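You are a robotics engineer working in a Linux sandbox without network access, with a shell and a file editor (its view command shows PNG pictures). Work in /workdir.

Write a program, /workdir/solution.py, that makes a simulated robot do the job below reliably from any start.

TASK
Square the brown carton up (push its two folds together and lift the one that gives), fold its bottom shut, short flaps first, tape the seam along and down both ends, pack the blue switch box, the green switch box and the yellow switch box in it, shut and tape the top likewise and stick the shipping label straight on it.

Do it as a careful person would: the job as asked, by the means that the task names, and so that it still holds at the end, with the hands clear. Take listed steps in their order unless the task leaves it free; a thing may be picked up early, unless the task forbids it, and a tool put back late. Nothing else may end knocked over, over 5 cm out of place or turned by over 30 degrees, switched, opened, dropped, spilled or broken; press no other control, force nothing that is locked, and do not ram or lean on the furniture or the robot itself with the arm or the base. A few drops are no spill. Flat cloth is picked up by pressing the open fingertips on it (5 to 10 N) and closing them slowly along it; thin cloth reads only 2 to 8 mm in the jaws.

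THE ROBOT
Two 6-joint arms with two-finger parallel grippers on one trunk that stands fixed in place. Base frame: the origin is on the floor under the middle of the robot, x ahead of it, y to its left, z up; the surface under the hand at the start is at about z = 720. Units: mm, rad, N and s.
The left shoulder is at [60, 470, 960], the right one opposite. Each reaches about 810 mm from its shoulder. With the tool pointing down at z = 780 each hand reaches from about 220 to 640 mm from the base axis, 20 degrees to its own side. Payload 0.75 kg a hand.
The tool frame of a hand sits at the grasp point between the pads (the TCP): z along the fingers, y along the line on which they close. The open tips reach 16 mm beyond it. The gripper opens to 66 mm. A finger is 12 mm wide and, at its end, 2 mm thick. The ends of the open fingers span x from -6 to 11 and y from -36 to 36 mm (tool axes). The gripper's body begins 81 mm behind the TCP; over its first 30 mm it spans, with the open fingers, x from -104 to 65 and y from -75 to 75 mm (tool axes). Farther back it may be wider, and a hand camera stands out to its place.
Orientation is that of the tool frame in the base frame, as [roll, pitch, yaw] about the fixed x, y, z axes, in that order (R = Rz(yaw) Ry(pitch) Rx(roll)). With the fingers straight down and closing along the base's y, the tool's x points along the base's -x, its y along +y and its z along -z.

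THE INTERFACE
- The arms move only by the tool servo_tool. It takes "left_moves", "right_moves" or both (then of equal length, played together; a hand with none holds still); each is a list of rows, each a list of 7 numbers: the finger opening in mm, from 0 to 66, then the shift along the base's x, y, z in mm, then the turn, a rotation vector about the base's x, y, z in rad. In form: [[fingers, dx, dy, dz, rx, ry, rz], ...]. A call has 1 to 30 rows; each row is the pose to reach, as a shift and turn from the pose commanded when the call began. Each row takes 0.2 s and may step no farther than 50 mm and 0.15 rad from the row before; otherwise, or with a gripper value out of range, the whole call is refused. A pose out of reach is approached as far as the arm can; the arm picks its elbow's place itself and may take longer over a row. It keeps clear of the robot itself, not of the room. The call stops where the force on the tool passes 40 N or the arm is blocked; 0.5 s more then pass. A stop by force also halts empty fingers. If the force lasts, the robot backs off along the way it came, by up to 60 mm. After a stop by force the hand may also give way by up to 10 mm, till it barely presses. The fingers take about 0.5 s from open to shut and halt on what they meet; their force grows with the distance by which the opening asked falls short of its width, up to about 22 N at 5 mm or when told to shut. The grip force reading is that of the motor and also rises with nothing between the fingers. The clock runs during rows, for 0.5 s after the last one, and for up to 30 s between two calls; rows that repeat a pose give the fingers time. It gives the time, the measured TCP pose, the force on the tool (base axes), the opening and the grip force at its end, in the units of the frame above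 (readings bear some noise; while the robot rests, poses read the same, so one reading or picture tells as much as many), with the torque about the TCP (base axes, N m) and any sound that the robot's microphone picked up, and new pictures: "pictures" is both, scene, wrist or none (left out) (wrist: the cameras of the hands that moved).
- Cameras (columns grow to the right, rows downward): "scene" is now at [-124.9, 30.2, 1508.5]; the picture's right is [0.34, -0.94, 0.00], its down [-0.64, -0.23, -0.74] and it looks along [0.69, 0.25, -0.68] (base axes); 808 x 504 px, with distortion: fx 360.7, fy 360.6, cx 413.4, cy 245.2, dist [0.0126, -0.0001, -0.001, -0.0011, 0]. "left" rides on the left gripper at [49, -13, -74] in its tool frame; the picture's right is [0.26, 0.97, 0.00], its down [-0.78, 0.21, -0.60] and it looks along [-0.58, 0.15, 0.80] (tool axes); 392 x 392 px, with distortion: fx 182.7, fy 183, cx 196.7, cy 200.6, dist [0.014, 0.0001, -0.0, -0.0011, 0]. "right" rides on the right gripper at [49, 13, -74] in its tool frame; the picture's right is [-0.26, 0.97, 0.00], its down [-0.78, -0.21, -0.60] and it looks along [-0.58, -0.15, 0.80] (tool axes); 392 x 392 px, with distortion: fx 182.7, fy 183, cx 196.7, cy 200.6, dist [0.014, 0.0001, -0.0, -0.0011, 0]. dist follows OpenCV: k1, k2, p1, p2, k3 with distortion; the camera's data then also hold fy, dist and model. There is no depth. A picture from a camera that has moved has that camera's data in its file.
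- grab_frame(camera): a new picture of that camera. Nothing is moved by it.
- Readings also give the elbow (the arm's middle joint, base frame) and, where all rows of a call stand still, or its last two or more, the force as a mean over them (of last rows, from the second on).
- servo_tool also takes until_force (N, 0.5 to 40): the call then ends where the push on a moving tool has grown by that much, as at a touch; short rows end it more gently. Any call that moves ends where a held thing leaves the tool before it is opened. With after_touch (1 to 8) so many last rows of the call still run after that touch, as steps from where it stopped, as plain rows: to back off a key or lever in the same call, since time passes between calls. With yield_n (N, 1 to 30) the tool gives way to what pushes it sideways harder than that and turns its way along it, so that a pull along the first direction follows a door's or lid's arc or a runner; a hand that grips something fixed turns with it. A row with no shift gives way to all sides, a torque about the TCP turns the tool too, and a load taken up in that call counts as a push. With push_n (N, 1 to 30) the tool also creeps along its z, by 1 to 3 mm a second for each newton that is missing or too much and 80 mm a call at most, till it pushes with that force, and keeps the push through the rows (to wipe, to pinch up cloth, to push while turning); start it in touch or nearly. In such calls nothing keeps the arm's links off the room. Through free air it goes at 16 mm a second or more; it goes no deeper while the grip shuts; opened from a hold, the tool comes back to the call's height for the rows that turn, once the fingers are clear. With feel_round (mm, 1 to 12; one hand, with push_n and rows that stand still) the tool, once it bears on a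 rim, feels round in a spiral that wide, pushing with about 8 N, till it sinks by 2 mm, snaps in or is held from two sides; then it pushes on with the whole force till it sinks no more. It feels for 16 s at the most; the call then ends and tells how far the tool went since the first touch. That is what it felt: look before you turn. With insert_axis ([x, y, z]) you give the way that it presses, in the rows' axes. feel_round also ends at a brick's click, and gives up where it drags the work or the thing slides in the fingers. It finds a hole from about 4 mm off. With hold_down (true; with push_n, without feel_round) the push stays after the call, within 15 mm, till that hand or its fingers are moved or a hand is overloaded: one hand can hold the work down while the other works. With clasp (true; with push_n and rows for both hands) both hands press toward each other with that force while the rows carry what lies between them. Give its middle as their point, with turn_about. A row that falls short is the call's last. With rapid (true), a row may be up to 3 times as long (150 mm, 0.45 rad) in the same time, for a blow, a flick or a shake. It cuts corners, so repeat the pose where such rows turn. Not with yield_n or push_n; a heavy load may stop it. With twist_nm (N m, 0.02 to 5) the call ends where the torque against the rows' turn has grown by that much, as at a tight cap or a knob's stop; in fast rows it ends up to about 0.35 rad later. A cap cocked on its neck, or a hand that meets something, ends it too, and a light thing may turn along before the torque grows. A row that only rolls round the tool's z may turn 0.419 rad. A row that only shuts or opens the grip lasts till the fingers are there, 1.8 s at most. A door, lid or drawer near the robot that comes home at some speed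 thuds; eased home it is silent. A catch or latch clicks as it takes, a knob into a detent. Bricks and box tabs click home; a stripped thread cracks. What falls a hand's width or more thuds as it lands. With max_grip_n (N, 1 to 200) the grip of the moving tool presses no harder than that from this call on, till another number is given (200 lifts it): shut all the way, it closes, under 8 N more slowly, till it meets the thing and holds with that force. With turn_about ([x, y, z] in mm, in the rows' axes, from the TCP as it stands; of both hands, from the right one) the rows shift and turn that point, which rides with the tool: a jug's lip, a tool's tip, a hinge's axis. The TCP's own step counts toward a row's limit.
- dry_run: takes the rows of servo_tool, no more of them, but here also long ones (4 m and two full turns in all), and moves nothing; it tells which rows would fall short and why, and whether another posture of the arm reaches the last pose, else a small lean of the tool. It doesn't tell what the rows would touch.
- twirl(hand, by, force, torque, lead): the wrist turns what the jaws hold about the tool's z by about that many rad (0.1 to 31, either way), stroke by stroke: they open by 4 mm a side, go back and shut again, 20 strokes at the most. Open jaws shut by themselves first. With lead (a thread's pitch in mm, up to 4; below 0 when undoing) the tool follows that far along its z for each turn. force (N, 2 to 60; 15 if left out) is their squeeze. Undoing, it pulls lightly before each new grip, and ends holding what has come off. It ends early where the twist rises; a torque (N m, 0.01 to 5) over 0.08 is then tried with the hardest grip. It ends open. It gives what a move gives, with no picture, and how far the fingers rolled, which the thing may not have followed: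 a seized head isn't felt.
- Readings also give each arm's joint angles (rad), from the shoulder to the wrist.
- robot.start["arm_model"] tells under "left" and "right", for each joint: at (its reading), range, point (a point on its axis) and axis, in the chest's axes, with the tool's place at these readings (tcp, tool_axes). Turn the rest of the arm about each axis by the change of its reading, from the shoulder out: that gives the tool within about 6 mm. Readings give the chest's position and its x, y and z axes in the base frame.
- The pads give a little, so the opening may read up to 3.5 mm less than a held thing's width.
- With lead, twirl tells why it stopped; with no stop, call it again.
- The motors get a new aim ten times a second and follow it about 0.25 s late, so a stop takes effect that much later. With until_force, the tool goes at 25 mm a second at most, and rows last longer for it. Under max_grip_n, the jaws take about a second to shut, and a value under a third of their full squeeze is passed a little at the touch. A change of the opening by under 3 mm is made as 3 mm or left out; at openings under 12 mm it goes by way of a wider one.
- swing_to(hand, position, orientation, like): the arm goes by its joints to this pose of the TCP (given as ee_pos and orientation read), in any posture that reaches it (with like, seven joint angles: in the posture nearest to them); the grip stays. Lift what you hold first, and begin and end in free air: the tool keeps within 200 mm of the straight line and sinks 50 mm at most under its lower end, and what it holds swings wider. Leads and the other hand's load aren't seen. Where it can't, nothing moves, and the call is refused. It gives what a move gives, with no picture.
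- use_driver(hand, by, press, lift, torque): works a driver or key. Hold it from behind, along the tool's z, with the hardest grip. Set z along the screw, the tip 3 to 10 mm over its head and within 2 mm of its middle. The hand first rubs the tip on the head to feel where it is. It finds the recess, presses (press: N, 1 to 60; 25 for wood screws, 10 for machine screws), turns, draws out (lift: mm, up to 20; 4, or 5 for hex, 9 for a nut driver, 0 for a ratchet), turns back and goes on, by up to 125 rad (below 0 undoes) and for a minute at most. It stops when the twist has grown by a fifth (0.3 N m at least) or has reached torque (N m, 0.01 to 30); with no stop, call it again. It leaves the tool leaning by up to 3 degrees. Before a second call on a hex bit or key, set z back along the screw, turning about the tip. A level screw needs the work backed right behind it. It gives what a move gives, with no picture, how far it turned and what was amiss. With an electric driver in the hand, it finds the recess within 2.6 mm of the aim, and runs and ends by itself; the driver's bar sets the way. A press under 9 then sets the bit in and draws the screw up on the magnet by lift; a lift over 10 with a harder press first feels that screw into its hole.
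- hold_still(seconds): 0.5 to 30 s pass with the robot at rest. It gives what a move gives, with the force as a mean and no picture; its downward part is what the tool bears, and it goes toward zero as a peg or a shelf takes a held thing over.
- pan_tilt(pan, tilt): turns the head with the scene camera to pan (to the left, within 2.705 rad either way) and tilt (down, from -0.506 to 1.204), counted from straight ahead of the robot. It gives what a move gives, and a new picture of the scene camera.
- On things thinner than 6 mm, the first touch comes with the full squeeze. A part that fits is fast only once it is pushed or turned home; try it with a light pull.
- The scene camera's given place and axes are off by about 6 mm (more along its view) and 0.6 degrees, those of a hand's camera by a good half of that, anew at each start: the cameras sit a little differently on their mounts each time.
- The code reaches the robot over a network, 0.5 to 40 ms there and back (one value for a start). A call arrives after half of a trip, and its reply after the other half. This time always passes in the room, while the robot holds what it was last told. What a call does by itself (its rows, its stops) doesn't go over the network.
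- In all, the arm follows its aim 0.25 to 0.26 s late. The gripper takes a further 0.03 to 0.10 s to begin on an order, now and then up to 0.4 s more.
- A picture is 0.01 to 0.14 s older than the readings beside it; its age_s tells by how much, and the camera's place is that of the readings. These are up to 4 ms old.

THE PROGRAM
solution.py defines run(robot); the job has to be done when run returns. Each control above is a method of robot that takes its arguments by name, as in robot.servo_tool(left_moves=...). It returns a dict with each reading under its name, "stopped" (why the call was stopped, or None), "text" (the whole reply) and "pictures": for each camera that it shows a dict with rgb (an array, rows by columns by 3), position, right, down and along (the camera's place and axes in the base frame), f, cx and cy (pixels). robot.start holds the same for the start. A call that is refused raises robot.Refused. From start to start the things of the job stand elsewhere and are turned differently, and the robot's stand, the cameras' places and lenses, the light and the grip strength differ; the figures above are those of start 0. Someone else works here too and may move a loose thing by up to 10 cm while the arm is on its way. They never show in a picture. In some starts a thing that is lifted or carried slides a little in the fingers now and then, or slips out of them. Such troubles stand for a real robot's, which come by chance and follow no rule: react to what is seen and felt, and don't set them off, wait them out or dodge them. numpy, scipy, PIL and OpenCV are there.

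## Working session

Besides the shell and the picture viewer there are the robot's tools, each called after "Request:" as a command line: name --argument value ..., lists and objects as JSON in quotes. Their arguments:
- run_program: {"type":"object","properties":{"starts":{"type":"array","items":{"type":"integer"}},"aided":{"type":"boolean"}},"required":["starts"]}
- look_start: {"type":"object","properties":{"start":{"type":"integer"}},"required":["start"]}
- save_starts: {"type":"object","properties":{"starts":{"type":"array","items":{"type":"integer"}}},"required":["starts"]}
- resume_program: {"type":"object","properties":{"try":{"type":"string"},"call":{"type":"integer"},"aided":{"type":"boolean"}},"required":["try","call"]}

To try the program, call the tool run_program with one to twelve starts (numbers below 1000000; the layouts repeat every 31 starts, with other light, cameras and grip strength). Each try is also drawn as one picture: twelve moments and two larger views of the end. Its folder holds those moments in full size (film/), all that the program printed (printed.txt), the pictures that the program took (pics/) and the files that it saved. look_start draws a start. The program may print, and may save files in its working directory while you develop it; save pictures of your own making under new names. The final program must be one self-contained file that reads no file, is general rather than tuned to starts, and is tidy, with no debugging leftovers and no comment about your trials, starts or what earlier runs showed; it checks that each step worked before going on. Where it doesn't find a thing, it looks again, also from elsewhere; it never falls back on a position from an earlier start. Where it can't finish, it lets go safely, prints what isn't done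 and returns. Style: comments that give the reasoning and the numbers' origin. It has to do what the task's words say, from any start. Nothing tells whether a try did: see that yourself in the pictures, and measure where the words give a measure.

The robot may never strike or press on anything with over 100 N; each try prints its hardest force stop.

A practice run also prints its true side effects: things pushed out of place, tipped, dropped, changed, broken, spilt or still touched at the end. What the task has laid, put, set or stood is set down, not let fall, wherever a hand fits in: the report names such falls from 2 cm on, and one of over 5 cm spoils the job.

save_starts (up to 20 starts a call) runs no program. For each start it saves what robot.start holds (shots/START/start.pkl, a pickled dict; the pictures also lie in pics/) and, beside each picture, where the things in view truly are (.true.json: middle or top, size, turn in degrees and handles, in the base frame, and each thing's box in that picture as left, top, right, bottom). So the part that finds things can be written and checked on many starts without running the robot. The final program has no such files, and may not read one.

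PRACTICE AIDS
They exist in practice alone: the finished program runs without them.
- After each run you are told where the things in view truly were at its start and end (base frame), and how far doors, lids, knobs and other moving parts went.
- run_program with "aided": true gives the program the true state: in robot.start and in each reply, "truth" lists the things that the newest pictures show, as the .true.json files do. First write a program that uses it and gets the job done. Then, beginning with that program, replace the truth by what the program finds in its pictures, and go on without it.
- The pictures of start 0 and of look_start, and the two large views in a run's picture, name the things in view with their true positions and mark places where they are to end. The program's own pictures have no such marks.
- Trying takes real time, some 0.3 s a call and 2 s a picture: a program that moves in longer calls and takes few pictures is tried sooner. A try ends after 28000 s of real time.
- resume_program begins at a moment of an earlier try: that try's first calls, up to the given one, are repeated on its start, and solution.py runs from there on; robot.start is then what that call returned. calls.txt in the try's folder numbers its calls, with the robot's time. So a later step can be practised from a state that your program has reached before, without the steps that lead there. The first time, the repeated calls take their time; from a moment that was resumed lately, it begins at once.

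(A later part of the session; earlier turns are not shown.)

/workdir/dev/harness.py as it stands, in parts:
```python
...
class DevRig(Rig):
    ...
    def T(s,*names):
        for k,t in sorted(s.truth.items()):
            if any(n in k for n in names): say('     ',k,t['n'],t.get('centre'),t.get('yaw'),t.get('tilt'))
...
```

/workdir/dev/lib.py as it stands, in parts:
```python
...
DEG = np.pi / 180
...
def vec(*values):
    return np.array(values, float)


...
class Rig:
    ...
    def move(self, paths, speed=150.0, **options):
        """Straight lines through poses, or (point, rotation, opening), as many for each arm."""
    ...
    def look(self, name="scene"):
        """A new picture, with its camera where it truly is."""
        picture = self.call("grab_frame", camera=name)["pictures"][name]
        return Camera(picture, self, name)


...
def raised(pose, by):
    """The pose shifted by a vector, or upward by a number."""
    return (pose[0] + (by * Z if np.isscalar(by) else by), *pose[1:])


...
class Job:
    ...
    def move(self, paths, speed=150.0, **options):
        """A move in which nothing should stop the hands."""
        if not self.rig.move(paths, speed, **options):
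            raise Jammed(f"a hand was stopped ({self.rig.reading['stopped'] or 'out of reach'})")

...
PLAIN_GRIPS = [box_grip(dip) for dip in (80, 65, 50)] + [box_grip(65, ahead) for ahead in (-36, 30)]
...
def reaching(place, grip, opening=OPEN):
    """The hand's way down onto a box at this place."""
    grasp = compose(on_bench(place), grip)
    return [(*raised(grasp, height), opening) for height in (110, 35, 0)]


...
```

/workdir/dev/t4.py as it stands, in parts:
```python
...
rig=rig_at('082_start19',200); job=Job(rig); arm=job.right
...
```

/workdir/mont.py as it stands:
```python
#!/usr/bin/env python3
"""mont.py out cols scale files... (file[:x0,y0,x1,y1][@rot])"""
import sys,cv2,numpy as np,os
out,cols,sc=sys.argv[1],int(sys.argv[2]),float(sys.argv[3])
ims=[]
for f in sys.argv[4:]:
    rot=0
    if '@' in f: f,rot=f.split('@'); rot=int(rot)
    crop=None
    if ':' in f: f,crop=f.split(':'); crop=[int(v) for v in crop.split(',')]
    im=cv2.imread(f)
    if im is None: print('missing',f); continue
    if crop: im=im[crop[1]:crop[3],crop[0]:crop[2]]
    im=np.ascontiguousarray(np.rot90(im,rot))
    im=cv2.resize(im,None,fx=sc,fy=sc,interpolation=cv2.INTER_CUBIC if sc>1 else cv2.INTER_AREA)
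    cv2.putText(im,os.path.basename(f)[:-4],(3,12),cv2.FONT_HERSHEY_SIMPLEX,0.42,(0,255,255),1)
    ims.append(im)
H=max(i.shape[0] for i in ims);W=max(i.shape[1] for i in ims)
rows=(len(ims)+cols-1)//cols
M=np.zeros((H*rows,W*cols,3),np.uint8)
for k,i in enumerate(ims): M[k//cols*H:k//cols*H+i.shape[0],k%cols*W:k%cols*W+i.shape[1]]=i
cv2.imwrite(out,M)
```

```bash
cd /workdir && cat dev/retape.py dev/full.py dev/harness.py build.py; sed -n 355,364p runs/099_start135/calls.txt | cut -c1-150
```

```text
def main(rig,job):
    try:
        repeat(job, lambda _: take_gun(job), 8, job.right)
        repeat(job, lambda _: gun_returned(job), 10)
    except Failed as e: say('GAVE UP',e)
    job.park(); rig.look(); rig.T('tape gun')
SPY=()
LAST=99
def main(rig,job):
    global STEPS
    STEPS=STEPS[:LAST+1]
    work(job,rig.first); rig.look(); rig.T('label','blue','green','yellow','gun')
import pickle as _pk, glob as _glob, os as _os, time as _time, traceback as _tb, sys as _sys
np.set_printoptions(suppress=True,precision=1,linewidth=220)
def say(*a):
    with open('log.txt','a') as f: print(*a,file=f)
def _where():
    fs=[f.name for f in _tb.extract_stack()[:-2] if f.filename.endswith('solution.py')]
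    fs=[f for f in fs if f not in('play','move','swing','run','main','call','grip','<module>','<lambda>','<listcomp>','<dictcomp>','look')]
    return '.'.join(fs[-2:])
def _plain(o):
    if isinstance(o,tuple) and o and isinstance(o[0],Arm): return ('Arm',o[0].side,*o[1:])
    if isinstance(o,Carton): return ('Carton',dict(o.__dict__))
    return o
def _unplain(o):
    if isinstance(o,tuple) and len(o)==2 and isinstance(o[0],str) and o[0]=='Carton':
        c=Carton('lying',(0,0,0)); c.__dict__.update(o[1]); return c
    return o
def _find_resume(st):
    key=lambda r:np.r_[r['time_s']/50,r['left_joint angles'],r['right_joint angles']]; best=(9e9,)
    for d in sorted(_glob.glob('/workdir/runs/*'))[-90:]:
        if _os.path.exists(d+'/idx.txt'):
            for row in np.loadtxt(d+'/idx.txt',ndmin=2):
                e=np.abs(row[1:]-key(st)).sum()
                if (e<best[0]-1e-3 or e<best[0]+1e-6 and d==best[1]) and _os.path.exists(f'{d}/state_{int(row[0]):03d}.pkl'): best=(e,d,int(row[0]))
    say('match',round(best[0],4)); return best[1:]
class DevRig(Rig):
    def __init__(s,robot):
        super().__init__(robot); s.n=0; s.mem={}; s.truth={}; s.t0=_time.time(); s.job=Job(s); s.last=s.lastw=''
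        s.note(robot.start)
        s.first=0
        if robot.start['time_s']>0:
            d,s.n=_find_resume(robot.start); say('resumed',d,s.n)
            arms,s.head,s.mem=_pk.load(open(f'{d}/state_{s.n:03d}.pkl','rb'))
            for a,e in zip(s.arms,arms): a.__dict__.update(e)
            s.job.__dict__.update({k:_unplain(v) for k,v in s.mem.get('job',{}).items()})
            if getattr(s.job,'carried',None): s.job.carried=(getattr(s,s.job.carried[1]),*s.job.carried[2:])
            s.first=([0]+[int(l.split()[2]) for l in open(d+'/log.txt') if l.startswith('== STEP') and int(l.split()[-1])<=s.n])[-1]
    def note(s,r):
        for t in r.get('truth') or []: s.truth[t['name'].replace('brown carton','c').replace(' switch box','')]=dict(t,n=s.n)
    def state(s):
        s.mem['job']={k:_plain(v) for k,v in s.job.__dict__.items() if k not in('rig','left','right')}
        return ([{k:v for k,v in a.__dict__.items() if k!='rig'} for a in s.arms],s.head,s.mem)
    def save(s): _pk.dump(s.state(),open(f'state_{s.n:03d}.pkl','wb'))
    def call(s,name,**kw):
        s.save(); r=super().call(name,**kw); s.n+=1; s.last=r['text'] if name=='servo_tool' else s.last; s.note(r); s.reply=r
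        rec={k:v for k,v in r.items() if k not in('pictures',)}; rec.update(n=s.n,what=name,where=_where(),reading={k:v for k,v in s.reading.items() if k not in('pictures','text','truth','arm_model')})
        rec['cams']={c:{k:v for k,v in p.items() if k!='rgb'} for c,p in (r.get('pictures') or {}).items()}
        for c,p in (r.get('pictures') or {}).items(): cv2.imwrite(f'c{s.n:03d}_{c}.png',p['rgb'][:,:,::-1])
        with open('idx.txt','a') as f: print(s.n,s.reading['time_s']/50,*s.reading['left_joint angles'],*s.reading['right_joint angles'],file=f)
        with open('log.pkl','ab') as f: _pk.dump(rec,f)
        for l in r['text'].split('\n'):
            if 'heard' in l or 'short' in l or 'left the' in l: say(f'   !{s.n}',l[:160])
        if name=='grab_frame' and r.get('truth') and 'survey' not in rec['where'] and 'take_views' not in rec['where']: s.brief(kw['camera'])
        return r
    def brief(s,cam):
        t={k:v for k,v in s.truth.items() if v['n']==s.n}; f=lambda k:('%.0f'%t[k]['now'] if k in t else '?')
        w=[t[k]['now'] if 'back' not in k else 180-t[k]['now'] for k in ('c left wall','c right wall','c back wall') if k in t]
        b=t.get('c'); m=[(vec(*t[a]['centre'])+t[c]['centre'])/2 for a,c in (('c','c back wall'),('c left wall','c right wall')) if a in t and c in t]
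        say(f'   T#{s.n}',*['%.0f'%v for v in w[:1]],'b',*[f(f'c {q} bottom flap') for q in('front','left','back','right')],'t',*[f(f'c {q} top flap') for q in('front','left','back','right')],'@',*(['%.0f'%v for v in m[0]] if m else '?'),('y%.0f t%s'%(b['yaw'],b['tilt'])) if b else '',('| label %s y%s t%s'%tuple(t['shipping label'].get(k) for k in('centre','yaw','tilt'))) if 'shipping label' in t and 'label' in s.lastw else '')
    def play(s,rows,*a,**kw):
        ok=super().play(rows,*a,**kw); w=s.lastw=_where()
        line=f"#{s.n} {w[-14:]} "
        for arm in sorted(rows,key=lambda a:a.side):
            p,R=arm.pose; t,T=arm.target
            f=lambda v:' '.join('%.0f'%x for x in v)
            line+=f"{arm.side[0].upper()} {f(arm.tip)} e {f(p-t)} a{norm(to_rotvec(R@T.T))/DEG:.0f} F {f(arm.force)} w{arm.width:.0f} | "
        for arm,steps in rows.items():
            o=[b for b in s.arms if b is not arm][0]; oth=[bulk_of(k,v) for k,v in s.job.places.items()]
            held,arm.held=arm.held,(arm.held[:10] if len(arm.held)==30 else arm.held)
            c=min(clearance(arm_balls(arm,q),joined(FURNITURE,BENCH_TOP)) for q,_ in steps); g=min(gap_between(arm_balls(arm,q),arm_balls(o,rows[o][i][0] if o in rows else o.goal)) for i,(q,_) in enumerate(steps))
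            t=min(clearance(arm_balls(arm,q),joined(*oth)) for q,_ in steps) if oth and not any(k in w for k in('box','gun','label','let_go')) else 99
            arm.held=held
            if min(c,g,t)<ROOM: say(f'   tight {s.n} {w[-20:]} {arm.side[0]} furn {c:.0f} arms {g:.0f} things {t:.0f}')
        if not ok or not (w.endswith('travel') or 'take_views' in w or 'survey' in w): say(line,(s.reply['stopped'] or '')[:90])
        s.save()
        if SPY and any(k in w for k in SPY) and not w.endswith('travel') and not w.endswith('begin'): s.look()
        return ok
    def T(s,*names):
        for k,t in sorted(s.truth.items()):
            if any(n in k for n in names): say('     ',k,t['n'],t.get('centre'),t.get('yaw'),t.get('tilt'))
SPY=(); ROOM=-3
_fc=find_carton
def find_carton(*a,**k):
    f=_fc(*a,**k); say('     found',None if f is None else f'{f.stance} {f.place/(1,1,DEG)} corner {f.corner/DEG:.0f} flaps {np.round(f.flaps[:4]/DEG)} share {f.share:.2f}'); return f
def run(robot):
    rig=DevRig(robot)
    try: main(rig,rig.job)
    except Exception:
        say('\n'.join(l.replace('  File ','').split('solution.py')[-1] for l in _tb.format_exc().split('\n')[3:] if l[:4]!='    '))
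    rig.save(); say('calls',rig.n,'sim',round(rig.reading['time_s']),'real',round(_time.time()-rig.t0),'cpu',round(_time.process_time()))
def qs(goals): say('   q',*[f"{a.side[0]}{np.round(inverse(a.side,*g[:2],a.goal),2).tolist() if inverse(a.side,*g[:2],a.goal) is not None else None}" for a,g in goals.items()])
#!/usr/bin/env python3
"""build.py [script.py [NAME=VALUE ...]] : library + dev harness + script -> solution.py ; 'final' -> library only, without say()"""
import sys,glob,re
lib='\n\n'.join(open(f).read().rstrip('\n')+'\n' for f in sorted(glob.glob('/workdir/src/*.py')))
open('/workdir/dev/lib.py','w').write(lib)
if len(sys.argv)>1:
    if sys.argv[1]=='final':
        out=''.join(l for l in lib.splitlines(True) if not re.match(r'\s*(.*; )?say\(',l))
    else:
        out=lib+'\n\n'+open('/workdir/dev/harness.py').read()+'\n\n'+open(sys.argv[1]).read()+'\n'.join(sys.argv[2:])+'\n'
    compile(out,'solution.py','exec'); open('/workdir/solution.py','w').write(out)
355 675.0 s servo_tool
356 675.0 s grab_frame
357 680.7 s servo_tool
358 680.7 s grab_frame
359 681.9 s servo_tool
360 681.9 s grab_frame
361 684.0 s servo_tool
362 684.9 s servo_tool
363 685.8 s servo_tool
364 686.5 s servo_tool
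```

```bash
cd /workdir && cat > dev/t13.py <<'EOF'
def main(rig,job):
    arm=job.left; place=vec(486.6,94.1,277.5*DEG)
    grasp=reaching(place,PLAIN_GRIPS[3])[2]
    for h in (25,20,15,10):
        ok=rig.move({arm:[raised(grasp,h)]},25)
        rig.look('left'); rig.T('yellow','feeder')
        if not ok: break
    rig.look()
EOF
python3 build.py dev/t13.py
```

```text
(no output)
```

Request:
resume_program --try "099_start135" --call 360 --aided true

```text
start 135: the program ran to its end; ended at 686 s after 9 calls; force stops 0; side effects: ship label is still touched; picture: runs/102_start135/film.png
truly, at the start (base frame, mm): blue switch box middle [439.0, 13.0, 743.0], turned 10.0 degrees; brown carton inside top [444.0, -153.0, 803.0], turned -119.0 degrees; green switch box middle [345.0, 145.0, 743.0], turned -9.0 degrees; yellow switch box middle [458.0, 154.0, 743.0], turned -88.0 degrees; shipping label middle [582.0, 130.0, 795.0], turned -108.0 degrees; brown carton back bottom flap middle [326.0, -270.0, 731.0], turned to 0.0 degrees (shut 90.0, open 0.0); brown carton front bottom flap middle [403.0, -130.0, 722.0], turned to 0.0 degrees (shut 90.0, open 0.0); brown carton left bottom flap middle [421.0, -106.0, 728.0], turned to 0.0 degrees (shut 90.0, open 0.0); brown carton back wall middle [406.0, -314.0, 731.0], turned to 178.0 degrees (shut 90.0, open 0.0); brown carton left wall middle [498.0, -148.0, 728.0], turned to 2.0 degrees (shut 90.0, open 0.0); brown carton back top flap middle [485.0, -359.0, 731.0], turned to 0.1 degrees (shut 90.0, open 0.0); brown carton front top flap middle [563.0, -219.0, 722.0], turned to 0.0 degrees (shut 90.0, open 0.0); brown carton left top flap middle [574.0, -191.0, 728.0],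 turned to 0.0 degrees (shut 90.0, open 0.0); label feeder middle [607.0, 122.0, 757.0], turned -108.0 degrees; red tape gun middle [588.0, -497.0, 749.0], turned 14.0 degrees
truly, at the end (base frame, mm): brown carton middle [476.0, -166.0, 772.0], turned -71.0 degrees; blue switch box middle [379.0, -109.0, 750.0], turned -162.0 degrees; brown carton inside top [399.0, -193.0, 728.0], turned -71.0 degrees; green switch box middle [439.0, -265.0, 750.0], turned -163.0 degrees; yellow switch box middle [484.0, 89.0, 743.0], turned -83.0 degrees; shipping label middle [582.0, 130.0, 796.0], turned -108.0 degrees; brown carton front top flap middle [477.0, -166.0, 864.0], turned to -1.5 degrees (shut 90.0, open 0.0); brown carton back top flap middle [321.0, -216.0, 864.0], turned to 0.7 degrees (shut 90.0, open 0.0); label feeder middle [607.0, 122.0, 757.0], turned -108.0 degrees; brown carton left top flap middle [362.0, -86.0, 860.0], turned to 0.0 degrees (shut 90.0, open 0.0); brown carton right top flap middle [436.0, -297.0, 860.0], turned to -0.0 degrees (shut 90.0, open 0.0); brown carton back wall middle [321.0, -216.0, 772.0], turned to 88.7 degrees (shut 90.0, open 0.0); brown carton left wall middle [362.0, -86.0, 772.0], turned to 91.3 degrees (shut 90.0, open 0.0); brown carton right wall middle [435.0, -297.0, 772.0], turned to 91.3 degrees (shut 90.0, open 0.0); brown carton front bottom flap middle [438.0, -179.0, 722.0], turned to 90.1 degrees (shut 90.0, open 0.0); brown carton back bottom flap middle [359.0, -203.0, 722.0], turned to 90.0 degrees (shut 90.0, open 0.0)
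truly, parts that move: brown carton back bottom flap turns from 90 (shut) to 0 (open) degrees: 0 at the start, -23.7 to 90.3 on the way, 90 at the end; brown carton front bottom flap turns from 90 (shut) to 0 (open) degrees: 0 at the start, -0.9 to 90.3 on the way, 90.1 at the end; brown carton left bottom flap turns from 90 (shut) to 0 (open) degrees: 0 at the start, 0 to 103.5 on the way, 89.8 at the end; brown carton back wall turns from 90 (shut) to 0 (open) degrees: 178 at the start, 45 to 178 on the way, 88.7 at the end; brown carton left wall turns from 90 (shut) to 0 (open) degrees: 2 at the start, 2 to 135 on the way, 91.3 at the end; brown carton back top flap turns from 90 (shut) to 0 (open) degrees: 0.1 at the start, 0.1 to 4.2 on the way, 0.7 at the end; brown carton front top flap turns from 90 (shut) to 0 (open) degrees: 0 at the start, -19.3 to 8.4 on the way, -1.5 at the end; brown carton left top flap turns from 90 (shut) to 0 (open) degrees: 0 at the start, 0 to 0 on the way, 0 at the end
```

```bash
cd /workdir && cat runs/102_start135/log.txt | cut -c1-150; python3 mont.py v/a.png 4 2 $(for n in 362 364 366 368; do echo runs/102_start135/c${n}_left.png:150,60,392,300; done)
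```

```text
match 0.0
resumed /workdir/runs/099_start135 360
#361  L 481 127 777 e -0 -3 5 a1 F -5 4 13 w65 |  
   T#362 91 b 90 ? 90 ? t -2 0 1 -0 @ 398 -191 772 y-71 t90 
      label feeder 362 [607.0, 122.0, 757.0] -108.0 0
      yellow 362 [484.0, 89.0, 743.0] -83.0 0
#363  L 483 127 776 e 1 -2 9 a1 F -9 7 18 w64 |  
   T#364 91 b 90 ? 90 ? t -2 0 1 -0 @ 398 -191 772 y-71 t90 
      label feeder 364 [607.0, 122.0, 757.0] -108.0 0
      yellow 364 [484.0, 89.0, 743.0] -83.0 0
#365  L 483 127 776 e 1 -3 14 a1 F -16 11 22 w64 |  
   T#366 91 b 90 ? 90 ? t -2 0 1 -0 @ 398 -191 772 y-71 t90 
      label feeder 366 [607.0, 122.0, 757.0] -108.0 0
      yellow 366 [484.0, 89.0, 743.0] -83.0 0
#367  L 484 127 776 e 2 -3 19 a1 F -20 16 27 w63 |  
   T#368 91 b 90 ? 90 ? t -2 0 1 -0 @ 398 -191 772 y-71 t90 
      label feeder 368 [607.0, 122.0, 757.0] -108.0 0
      yellow 368 [484.0, 89.0, 743.0] -83.0 0
   T#369 91 b 90 ? 90 ? t -2 0 1 -0 @ 398 -191 772 y-71 t90 
calls 369 sim 686 real 13 cpu 2
```

View /workdir/v/a.png

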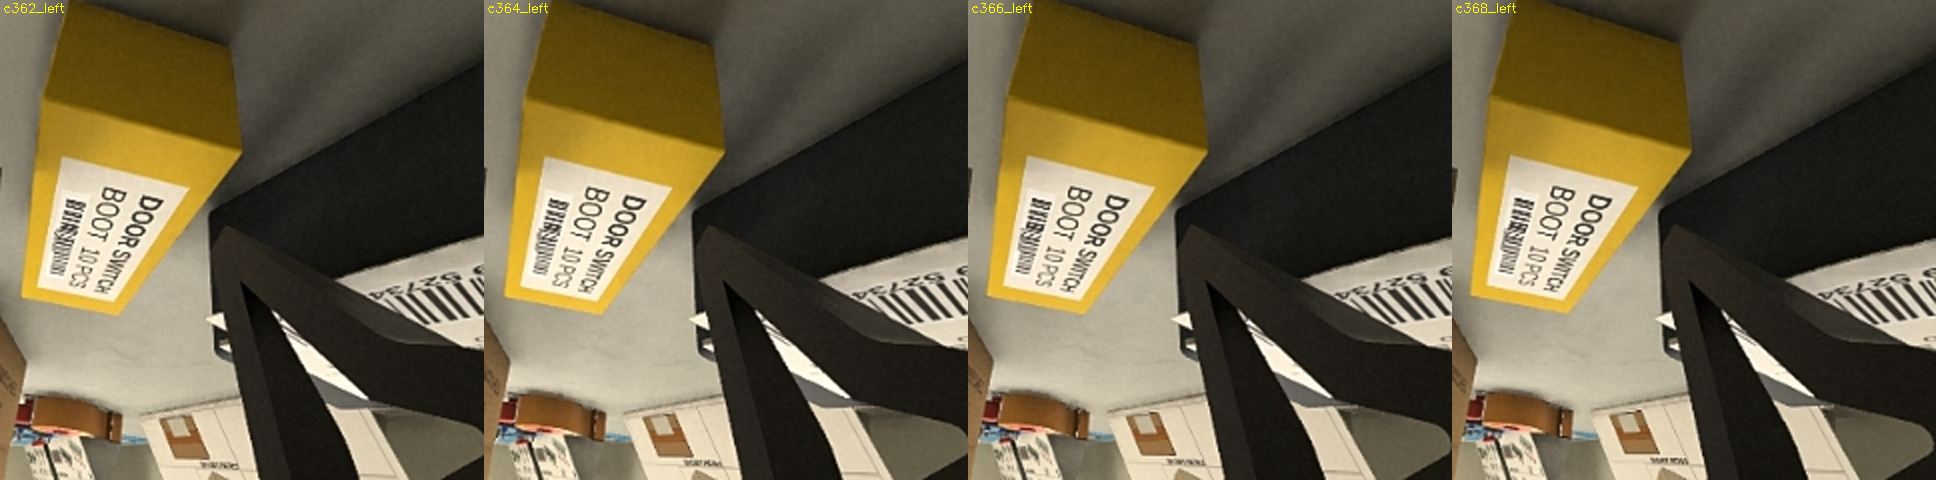

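```bash
cd /workdir && cat src/ka_fallen.py; grep -n -B1 -A8 "def bulk_of" src/*.py; grep -n "FEEDER_BULK" src/*.py
```

```text
# ----------------------------------------------------------------------------------------------
# A tape gun that has slipped out of the hand may lie out of reach, on an edge or upside down.
# ----------------------------------------------------------------------------------------------
# The gun's frame over its place.  Unless it lies flat, it also rests on its handle's end.
GUN_LIES = {"flat": (np.zeros(3), np.eye(3)), "upside down": (GUN_HEIGHT * Z, rot_x(np.pi) @ rot_y(4 * DEG)),
            "on its roll": (vec(0, -28.5, 53), rot_x(-SQUARE) @ rot_z(-20.4 * DEG)),
            "on its roller": (vec(0, 28.5, 59), rot_x(SQUARE) @ rot_z(6.3 * DEG))}
# Its steel plate, its red parts and its orange parts, from whichever side it is seen.
GUN_PARTS = (joined(block("steel", (100, 54, 3), (-17, -20, 1.5)), block("steel", (90, 40, 3)).posed((vec(58, -37, 1.5), rot_z(-27 * DEG)))),
             joined(GUN[0], drum("red", 35, 52, (0, 0, 29.4), 8)), joined(GUN[2], block("roll", (22, 22, 48), ROLLER)))
HANDLE_END = vec(-166, -26.3, 22)


def match_gun(cameras, spot, within, angles, cell):
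    """Each lie is drawn as the cameras would see it at this spot, and slid over their pictures.  The
    best match: the square millimetres that it explains, its lie and its place."""
    rim = int(within / cell)
    steps = np.arange(-rim - 220 // cell, rim + 220 // cell + 1) * cell
    ground = np.stack(np.meshgrid(spot[0] + steps, spot[1] + steps, BENCH + 35, indexing="ij"), -1)[:, :, 0]
    middle, votes, options = ground[rim:-rim, rim:-rim], [], []
    for camera in cameras:
        warmth, lit = camera.at("hue", ground).sum(-1), camera.at("light", ground) > 60
        warm = np.clip(6 * (warmth - np.median(warmth)) - 0.5, 0, 1)       # redder than the bench, even in a glare
        votes.append([(2 * layer - 1) * lit for layer in (camera.at("pink", ground), warm)])
    for lie, angle in itertools.product(GUN_LIES, angles):
        pose, scores = compose(on_bench(vec(*spot[:2], angle)), GUN_LIES[lie]), []
        for camera, layers in zip(cameras, votes):
            nearest = np.argmin([part.posed(pose).depth(camera.p, middle.reshape(-1, 3) - camera.p) for part in GUN_PARTS], 0)
            scores.append([cv2.matchTemplate(layer, np.float32(drawn.reshape(middle.shape[:2])), cv2.TM_CCORR)
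                           for layer, drawn in zip(layers, (nearest == 1, nearest > 0))])
        red, warm = np.sum(scores, 0)
        total = red + np.minimum(0.5 * warm, 2 * red)      # the carton is as warm, but has no red
        i, j = np.unravel_index(np.argmax(total), total.shape)
        options.append((total[i, j] * cell ** 2, lie, vec(spot[0] + cell * (i - rim), spot[1] + cell * (j - rim), angle)))
    say('   lie',*[f'{n}: {s:.0f} {x/(1,1,DEG)}' for s,n,x in (max((o for o in options if o[1]==l),key=lambda o:o[0]) for l in GUN_LIES) if s>2500])
    return max(options, key=lambda option: option[0])


def find_fallen_gun(camera):
    """Roughly the place of the gun however it lies, or None."""
    area, _, place = max((match_gun([camera], spot, 160, np.arange(0, 360, 12) * DEG, 8) for spot in itertools.product((340, 650), (-800, -490, -180))),
                         key=lambda option: option[0])
    return place if area > 1800 else None


def gun_found(job):
    """Look for the gun, and closely at how it lies.  True if it lies flat; else it is brought to lie so."""
    arm = job.right
    place = job.places["gun"] = job.search("fallen gun", arm)
    head, spot = job.rig.look(), on_bench(place)[0] - 50 * level(place[2])
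    try:
        job.begin({arm: job.best(arm, [[(*viewing(spot, aim(heading(spot - shoulder("right")) / DEG, dip), 350), OPEN)] for dip in (110, 90, 70)])})
        _, lie, place = match_gun([head, job.rig.look("right")], place, 40, place[2] + np.arange(-20, 21, 4) * DEG, 4)
        job.places["gun"] = place
        if lie != "flat":
            (turn_gun_over if lie == "upside down" else topple_gun)(job, GUN_LIES[lie])
    finally:
        job.note("gun", None)
    job.note("gun", place if lie == "flat" else None)
    return lie == "flat"


def slide_gun(job, top):
    """A gun that has fallen too far off, or too close to something, is drawn away by the top of its roll."""
    arm, place, obstacles, options = job.right, job.places["gun"], job.things("gun", "bench"), []
    inward, at_start = heading(shoulder("right") - place), min(clearance(placed(GUN_BALLS, place), obstacles), 0)
    for far, turn in itertools.product((45, 90, 135, 180), (0, 40, -40, 80, -80, 125, -125, 180)):
        way = level(inward + turn * DEG)
        goal = place + far * way
        path = job.best(arm, [[hand_at(vec(*spot[:2], BENCH + top + height), aim(inward / DEG + 180, dip), 0.0, TIP_LOWEST)
                               for spot, height in ((place, 70), (place, 8), (place, 0), (goal, 0), (goal, 70))]
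                              for dip in (70, 55, 40, 28)], "gun", "bench")
        room = min(job.merit(arm, path, obstacles), clearance(placed(GUN_BALLS, *between(place, goal)), obstacles) - at_start + 12, goal[0] - 330, 3)
        # Best of all, the gun can then be taken; failing that, it has at least come nearer.
        options.append((room + (30 if gun_room(job, goal - 20 * way) > 3 else 0.1 * far * np.cos(turn * DEG)), room, way, path))
        if options[-1][0] >= 33:
            break
    _, room, way, path = max(options, key=lambda option: option[0])
    say('   slide gun',place/(1,1,DEG),_,room,path[3][0]-path[2][0],path[0][1][:,2])
    if room < -40:                         # the board seldom stands as near as it is reckoned to
        raise Failed("the tape gun lies out of reach")
    job.begin({arm: path})
    del job.places["gun"]
    job.move({arm: path[1:2]}, 100)
    job.move({arm: path[2:3]}, 30, push={arm: -10 * Z}, rest=1)
    job.move({arm: path[3:4]}, 50, push={arm: 6 * way - 10 * Z})
    job.move({arm: [arm.target]}, push={arm: -5 * Z})
    job.move({arm: path[4:]}, 80)


def topple_gun(job, lie):
    """Push a gun that stands on an edge over onto its plate, by the top of its roll."""
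    arm, place = job.right, job.places["gun"]
    way, top = -compose(on_bench(place), lie)[1][:, 2], on_bench(place, lie[0][2] + 32)[0]
    if norm((top + 100 * way - shoulder("right"))[:2]) > 640:      # it would fall out of reach
        return slide_gun(job, lie[0][2] + 53)
    path = job.best(arm, [[hand_at(top + along * way + up * Z, aim(heading(top - shoulder("right")) / DEG + skew, dip), 0.0)
                           for along, up in ((-60, 110), (-60, 0), (22, 0), (22, 110))]
                          for dip in (90, 70, 50) for skew in (0, 30, -30)], "gun")
    job.begin({arm: path})
    job.move({arm: path[1:]}, 60)


def turn_gun_over(job, lie):
    """Lifted by its handle's end in a light grip, the gun comes to hang nose down, and can be laid down on its plate."""
    arm, place, obstacles = job.right, job.places["gun"], job.things("gun", "bench")
    grip, ahead = compose(compose(on_bench(place), lie), (HANDLE_END, np.eye(3)))[0], level(place[2])
    length, options = NOSE[0] - HANDLE_END[0], []
    for (x, y, way), onward, dip, turn in itertools.product(
            ((370, -600, 180), (400, -480, 135), (400, -740, -135), (470, -760, -90), (470, -480, 90), (560, -560, 0)), (150, 50), (90, 70, 50, 110), (0, 180)):
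        lift = [(grip + shift, aim(place[2] / DEG + turn, dip), opening) for shift, opening in (
            (100 * Z, 50.0), (0 * Z, 50.0), (200 * Z + 0.4 * onward * ahead, 0.0), ((length + 20) * Z + onward * ahead, 0.0))]
        lay = [(vec(x, y, grip[2] + up) + length * (np.sin(tilt * DEG) * Z - np.cos(tilt * DEG) * level(way * DEG)), aim(way + turn + 180, 90), 0.0)
               for up, tilt in ((20, 90), (-35, 88), (-35, 75), (-30, 60), (-25, 45), (-20, 30), (-10, 15), (0, 0))]
        trail = np.linspace(lift[-1][0], lay[0][0], 9), np.linspace(lay[0][0], lay[-1][0], 9)
        room = clearance(np.array([(*point[:2], BENCH + 50, 60) for point in np.vstack(trail)]), obstacles)
        options.append((min(room, job.merit(arm, lift + lay, obstacles)), lift + lay))
        if options[-1][0] > AMPLE:
            break
    room, path = max(options, key=lambda option: option[0])
    if room < -10:
        return slide_gun(job, GUN_HEIGHT)
    say('   turn over',len(options),max(o[0] for o in options),path[3][0],path[4][0],path[-1][0])
    job.begin({arm: path})
    job.move({arm: path[1:2]}, 60)
    try:
        job.rig.grip(arm, 0, rest=4, max_grip_n=10)
        job.move({arm: path[2:5]}, 100)
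        job.move({arm: path[5:]}, 70)
    finally:
        job.rig.grip(arm, 50.0, rest=1, max_grip_n=200)
    job.back_off(arm, 100)
src/e_find.py-132-
src/e_find.py:133:def bulk_of(name, place):
src/e_find.py-134-    return box_shape(name, place) if name in BOXES else (GUN_BULK if name == "gun" else FEEDER_BULK).posed(on_bench(place))
src/e_find.py-135-
src/e_find.py-136-
src/e_find.py-137-# ----------------------------------------------------------------------------------------------
src/e_find.py-138-# Finding the opened carton again near where it should be.
src/e_find.py-139-# ----------------------------------------------------------------------------------------------
src/e_find.py-140-# How far the upper flaps may be off.  The front one shows only against the carton itself, so it is left out.
src/e_find.py-141-UPPER_FLAPS = np.r_[0, [0.1] * 3, [0] * 4]
src/d_things.py:108:FEEDER_BULK = block("feeder", (122, 122, 75), (26, 0, 37.5))
src/e_find.py:134:    return box_shape(name, place) if name in BOXES else (GUN_BULK if name == "gun" else FEEDER_BULK).posed(on_bench(place))
```

```bash
cd /workdir && cat src/k_tape.py
```

```text
# ----------------------------------------------------------------------------------------------
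# Taping.  The tape sticks where the roller presses on the seam, and parts when the gun is drawn off.
# ----------------------------------------------------------------------------------------------
# The hand in the gun's frame: the pads flat on the handle, near the roll so that the weight turns it least.
GUN_GRIP = (vec(-75, -26.3, 32), aim(0, 90, 180))
GUN_MASS, GUN_CENTRE = 0.42, vec(-31, -17, 28)     # from the motors' torques with the gun in hand
GUN_BALLS = np.array([(-168, -27, 27, 24), (-125, -27, 27, 24), (68, -45, 28, 40), (100, -55, 28, 33),
                      *[(*(28 * level(k * np.pi / 3) + 28 * Z), 37) for k in range(6)]], float)
# What the hand's camera goes by: the core and the handle's ends; its middle is mirrored in the fingers.
GUN_MARKS = (GUN[1], block("pink", (20, 19, 26), (-177, -26.3, 30)), block("red", (16, 19, 26), (-69, -26.3, 30)))
# Lifted flat in a weak grip, the gun droops by up to 55 degrees, so its nose needs this lift to clear the bench.
NOSE, STEEP, CLEAR = vec(110, -60, 0), 55 * DEG, 200.0
# The roller's way: place along the carton, height over the creases, the gun's lean, and newtons
# toward the left and downward.  Tape sticks from 3 N on.  The lean follows the pressing, since a
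# twist of 0.8 N m pries a weak grip open.  The soft arm would hang on a corner, so the roller goes
# right past each one before it presses the next face.
END, TOP, TAIL, PRESS = LENGTH / 2 + CARD + ROLLER_RADIUS, CARD / 2 + ROLLER_RADIUS, 42.0, 5.5
COMING = ((END + 45, -10, 54), (END + 35, -TAIL, 72), (END + 8, -TAIL, 72))
UP_THE_END = ((END, -TAIL, 72, 3, 0), (END, -TAIL, 72, PRESS, 0), (END, -25, 72, PRESS, -1), (END, -2, 72, PRESS, -1),
              (END, TOP + 2, 45, 1.5, 0), (END - 22, TOP + 3, 8, 0, 0), (END - 27, TOP, -5, 1, 6), (0, TOP, -9, 1.5, 6))
DOWN_THE_END = ((-70, TOP, -12, 1.5, 6), (18 - END, TOP, -22, 1.5, 6), (-END - 4, 9, -50, 0, 0), (-END - 4, -5, -74, 0, 0),
                (-END, -7, -74, -3, 0), (-END, -7, -74, -PRESS, 0), (-END, -22, -76, -PRESS, 1), (-END, -TAIL - 4, -76, -PRESS, 1))
LEAVING = ((-END - 25, -TAIL, -76), (-END - 50, 80, -50))
LOWEST_GRIP = 900.0                # the hand hangs 60 mm below this, over the robot's own table


def held_gun(slide=0.0, sink=0.0, droop=0.0, twist=0.0):
    """The gun's pose in the tool's frame.  It can slide between the pads and droop about their
    lower end, and the fingers give to a twist."""
    R = rot_y(-droop) @ rot_z(twist)
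    return compose((vec(slide, 0, sink) + 10 * (Z - R @ Z), R), invert(GUN_GRIP))


def hold_gun(arm, *moves):
    p, R = held_gun(*moves)
    arm.point, arm.load = p + R @ ROLLER, (GUN_MASS, p + R @ GUN_CENTRE)
    arm.held = np.vstack([moved(GUN_BALLS, held_gun(droop=droop)) for droop in (0, STEEP / 2, STEEP)])


def gun_in_hand(job, guesses=((0, 0), (0, 0.3), (0, 0.6), (0, 0.9), (18, 0), (36, 0))):
    """How the gun has moved in the right hand, as that hand's camera sees it: held_gun's
    arguments.  The guesses are of its slide and droop."""
    arm, camera = job.right, job.rig.look("right")

    def scene(x):
        return [(camera, part.posed(compose(arm.pose, held_gun(*x)))) for part in GUN_MARKS]

    fits = [Fit(scene, (slide, 0, droop, 0), (8, 4, 0.15, 0.07), (40, 28, 20, 15, 15), spacing=3) for slide, droop in guesses]
    moves = max(fits, key=lambda fit: (np.abs(fit.misses) < 2.5).sum()).x
    say('      gun',moves/(1,1,DEG,DEG),max(int((np.abs(f.misses) < 2.5).sum()) for f in fits))
    hold_gun(arm, *moves)
    return moves


def gun_grasp(arm, place, grip):
    """The hand's pose on a gun that lies there, turned a little if the wrist would be at its end."""
    grasp = compose(on_bench(place), grip)
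    for turn in (0, 3, -3, 6, -6, 9, -9):
        pose = (grasp[0], rot_z(turn * DEG) @ grasp[1])
        if arm.plan([raised(pose, CLEAR), pose])[1] > 0.03:
            return pose
    raise Failed("the tape gun's place is out of reach")


def gun_room(job, place):
    """The room that the hand has in taking a gun from there."""
    with contextlib.suppress(Failed):
        return job.merit(job.right, [(*gun_grasp(job.right, place, GUN_GRIP), 50.0)], job.things("gun", "bench"))
    return -np.inf


def take_gun(job):
    """Lift the tape gun; False if it has gone, or had to be moved first."""
    arm = job.right
    if "gun" not in job.places and not gun_found(job):
        return False
    place = job.places["gun"]
    if gun_room(job, place) < -10:
        slide_gun(job, GUN_HEIGHT)
        return False
    grasp = gun_grasp(arm, place, GUN_GRIP)
    job.begin({arm: [(*raised(grasp, 120), 50.0), grasp]})
    for height, speed, doubt in ((50, 150, 6), (0, 60, 2)):
        cameras = [job.rig.look(name) for name in ("right", "scene")[:1 + bool(height)]]
        place = Fit(lambda x: [(camera, part.posed(on_bench(x))) for camera in cameras for part in GUN],
                    place, (doubt, doubt, doubt / 80), (16, 10, 6, 4, 3), spacing=5).x
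        say('   gun place',place/(1,1,DEG),[round(filled(cameras[0], part.posed(on_bench(place))),2) for part in GUN[:2]])
        if min(filled(cameras[0], part.posed(on_bench(place))) for part in GUN[:2]) < 0.6:
            break
        grasp = gun_grasp(arm, place, GUN_GRIP)
        job.move({arm: [raised(grasp, height)]}, speed)
    else:
        if arm.pose[0][2] < arm.target[0][2] + 7:      # else a finger stands on something
            job.rig.grip(arm, 0, rest=2)
    if not 15 < arm.width < 27:
        job.let_go(arm, 50.0)
        job.move({arm: [raised(grasp, 120)]})
        del job.places["gun"]
        return False
    if job.gun_home is None:
        job.gun_home = place
    del job.places["gun"]
    hold_gun(arm)
    job.back_off(arm, CLEAR, 80)
    return True


def straighten_gun(job):
    """Undo a droop: with the gun's nose on the bench the hand tips over till it is square to the gun
    again.  So steep, the weight has too little lever to turn it, and it is kept so from then on."""
    arm, paths = job.right, []
    for x, y in ((490, -540), (490, -620), (540, -520), (450, -580)):
        R = rot_z(heading(shoulder("right") - vec(x, y, 0)))
        spot = vec(x, y, BENCH + (rot_y(STEEP) @ (GUN_GRIP[0] - NOSE))[2])
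        paths.append([(spot + up * Z, R @ rot_y(tip) @ GUN_GRIP[1])
                      for up, tip in ((35, 0), (0, 0), (0, STEEP), (20, STEEP + 0.17), (80, STEEP + 0.3))])
    path = job.best(arm, paths, "bench")
    job.begin({arm: path})
    job.move({arm: path[1:]}, 110)


def put_gun_back(job):
    """Over its place, the gun is laid down about its nose, however far it droops."""
    arm = job.right
    slide, sink, droop, twist = gun_in_hand(job)
    down = gun_grasp(arm, job.gun_home, invert(held_gun(slide, sink, 0, twist) if droop < 0.3 else held_gun()))
    job.begin({arm: [raised(down, CLEAR + max(slide, 0)), down]})
    nose, droop = compose(on_bench(job.gun_home), (NOSE, np.eye(3)))[0], gun_in_hand(job)[2] + slide / 100
    axis = level(job.gun_home[2] + SQUARE)
    arc = [(nose + from_rotvec(axis * angle) @ (down[0] - nose), down[1]) for angle in np.linspace(np.clip(droop, 0.1, 1.2), 0.08, 5)]
    # Far off, the hand cannot get over the nose; it then lays the gun down nearer, and slides it home.
    arcs = [[raised(pose, near * unit(shoulder("right") - down[0]) * (1, 1, 0)) for pose in [raised(arc[0], 12)] + arc] for near in (0, 25, 50, 75, 100)]
    job.move({arm: next((arc for arc in arcs if arm.plan(arc)[1] > 0.03), arcs[-1])}, 90)
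    job.move({arm: [down]}, 30, rest=1)
    job.let_go(arm, 50.0)
    job.places["gun"] = job.gun_home
    job.back_off(arm, -100 * arm.target[1][:, 2])
    job.note("gun", find_gun(job.rig.look("right")))


def gun_returned(job):
    """One step toward having the gun where it was found; True once it is seen there."""
    job.park(job.left)
    if job.right.load or ("gun" not in job.places or not gun_at_home(job)) and take_gun(job):
        put_gun_back(job)
    return "gun" in job.places and gun_at_home(job)


def gun_at_home(job):
    off = job.places["gun"] - job.gun_home
    say('   gun home',off[:2],wrap(off[2])/DEG)
    return norm(off[:2]) < 25 and abs(wrap(off[2])) < 15 * DEG


def rolling(carton, held, x, height, lean, *_):
    """The hand whose gun has its roller there."""
    roller, reach = carton.at(x, 0, height)[2], (ROLLER - GUN_GRIP[0])[:2]
    least = heading(reach) - np.arccos(np.clip((LOWEST_GRIP - roller) / norm(reach), -1, 1))
    most = heading(ROLLER) + np.arccos(np.clip((BENCH + 60 - roller) / norm(ROLLER[:2]), -1, 1))     # the roll over the bench
    lean = np.clip(lean * DEG, least, most)
    front = -Z * np.cos(lean) - X * np.sin(lean)
    R = np.column_stack([front, np.cross(-Y, front), -Y])
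    return compose(compose(carton.pose, (vec(x, 0, LONG_CREASE + height) - R @ ROLLER, R)), invert(held))


def steadying(carton, skew, height=0.0):
    """The left hand, shut, on the back flap beside the tape's way; skewed out of the gun's way."""
    return hand_at(carton.at(-88, 60, CARD / 2 + height), aim(carton.place[2] / DEG - skew, 25), 0.0, TIP_LOWEST)


def ready_gun(job):
    """Bring the gun before the carton; how it sits in the fingers, or None if it had to be laid down."""
    for attempt in range(4):
        moves = slide, _, droop, _ = gun_in_hand(job)
        if abs(droop) > 9 * DEG:
            straighten_gun(job)
        elif abs(slide) > 12:
            break
        elif attempt:
            return moves
        job.begin({job.right: [rolling(job.carton, held_gun(), *stage) for stage in COMING + UP_THE_END + DOWN_THE_END + LEAVING]})
    put_gun_back(job)


def run_tape(job, harder):
    """One pass of the gun, with the left hand holding the flaps before and after.  The tape is
    heard to rip off its roll every 20 or 40 mm and to snap where the roller loses the carton, so
    this tells whether it went on in one piece."""
    left, right, sounds = job.left, job.right, job.rig.sounds
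    moves = ready_gun(job)
    if moves is None:
        return False
    carton, fit = refit([job.rig.look()], job.carton)
    say('   refit',carton.place/(1,1,DEG),fit.share)
    if fit.share < 0.3:                    # it has been pushed away, or its flaps have come up
        put_gun_back(job)
        job.withdraw(left)
        shut_flaps(job)
        return False
    job.carton = carton
    held, (middle, R) = held_gun(*moves), carton.pose
    job.move({right: [rolling(carton, held, *stage) for stage in COMING]}, 80)

    def roll(stages):
        nonlocal held
        heard, off = len(sounds), 0.0
        for x, height, lean, leftward, downward in stages:
            push = R @ vec(-leftward, 0, -downward) * harder     # the left hand pushes back, or the light carton would slide
            job.move({right: [rolling(carton, held, x + off, height, lean)], left: [left.target]}, 50,
                     push={right: push, left: -0.6 * push * (1, 1, 0) - HOLD * Z})
            if abs(leftward) > 2:      # the fingers give, and the wall is where the roller meets it
                held = held_gun(*gun_in_hand(job, [moves[::2]]))
                off = np.clip((compose(right.pose, (right.point, np.eye(3)))[0] - middle) @ R[:, 0] - x, -12, 12)
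            p,Q=right.pose; say('      ',(x,height,lean),(p+Q@right.point-carton.at(0,0,0))@R,right.force@R,sounds[heard:])
        return sounds[heard:].count("rip") >= 4 and "snap" not in sounds[heard:]

    if not roll(UP_THE_END):
        job.move({right: [raised(right.target, 110)], left: [left.target]}, 100, push={left: -HOLD * Z})
        return False
    held = held_gun(*gun_in_hand(job, [moves[::2]]))
    skew = next((skew for skew in (36, 33, 30, 27) if left.plan([left.target, steadying(carton, skew)])[1] > 0.02), 24)
    job.move({left: [holding(carton, -68, 0, 15), steadying(carton, skew, 25), steadying(carton, skew, 6)]}, 100)
    job.move({left: [steadying(carton, skew)]}, 30, push={left: -HOLD * Z}, rest=1)
    whole = roll(DOWN_THE_END)
    job.move({right: [rolling(carton, held, *stage) for stage in LEAVING], left: [left.target] * 2}, 100, push={left: -HOLD * Z})
    job.back_off(left, 40)
    return whole


def tape_contrast(camera, carton, line):
    """By how much, at the least, the seam's line is more orange or, with its gloss, whiter and brighter
    than the card beside it at these places and heights.  Tape makes that 0.25 or more, bare card under 0.08."""
    points = np.array([[carton.at(x, y, height) for y in (-12, -7, 7, 12, -50, -42, 42, 50)] for x, height in line])
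    orange, bright = (np.median(v[:, :4], 1) - np.median(v[:, 4:], 1)
                      for v in (camera.at("hue", points).sum(-1), np.log(camera.at("light", points) + 8)))
    contrast = np.abs(orange) + 2 * np.maximum(bright, 0)
    say('   tape',camera.name,np.round(100*contrast).astype(int))
    return contrast.min()


def taped(job):
    """Does the head see tape all along the seam, and each hand down its end of the carton?"""
    job.park()
    carton = job.find_carton()
    contrasts = [tape_contrast(job.rig.look(), carton, [(x, CARD / 2) for x in range(-100, 101, 20)])]
    for arm in job.rig.arms:
        s = -SIDE[arm.side]
        job.begin({arm: job.best(arm, [
            [hand_at(carton.at(s * (LENGTH / 2 + out), -4 * s * skew, 130), aim(carton.place[2] / DEG + 90 + 90 * s - skew, dip), OPEN, CAMERA_AT)]
            for out, dip in ((160, 60), (120, 70)) for skew in (0, 12, -12, 25, -25)])})
        contrasts.append(tape_contrast(job.rig.look(arm.side), carton, [(s * (LENGTH / 2 + CARD), -down) for down in (8, 16, 24, 32)]))
        job.park(arm)
    return min(contrasts) > 0.14
```

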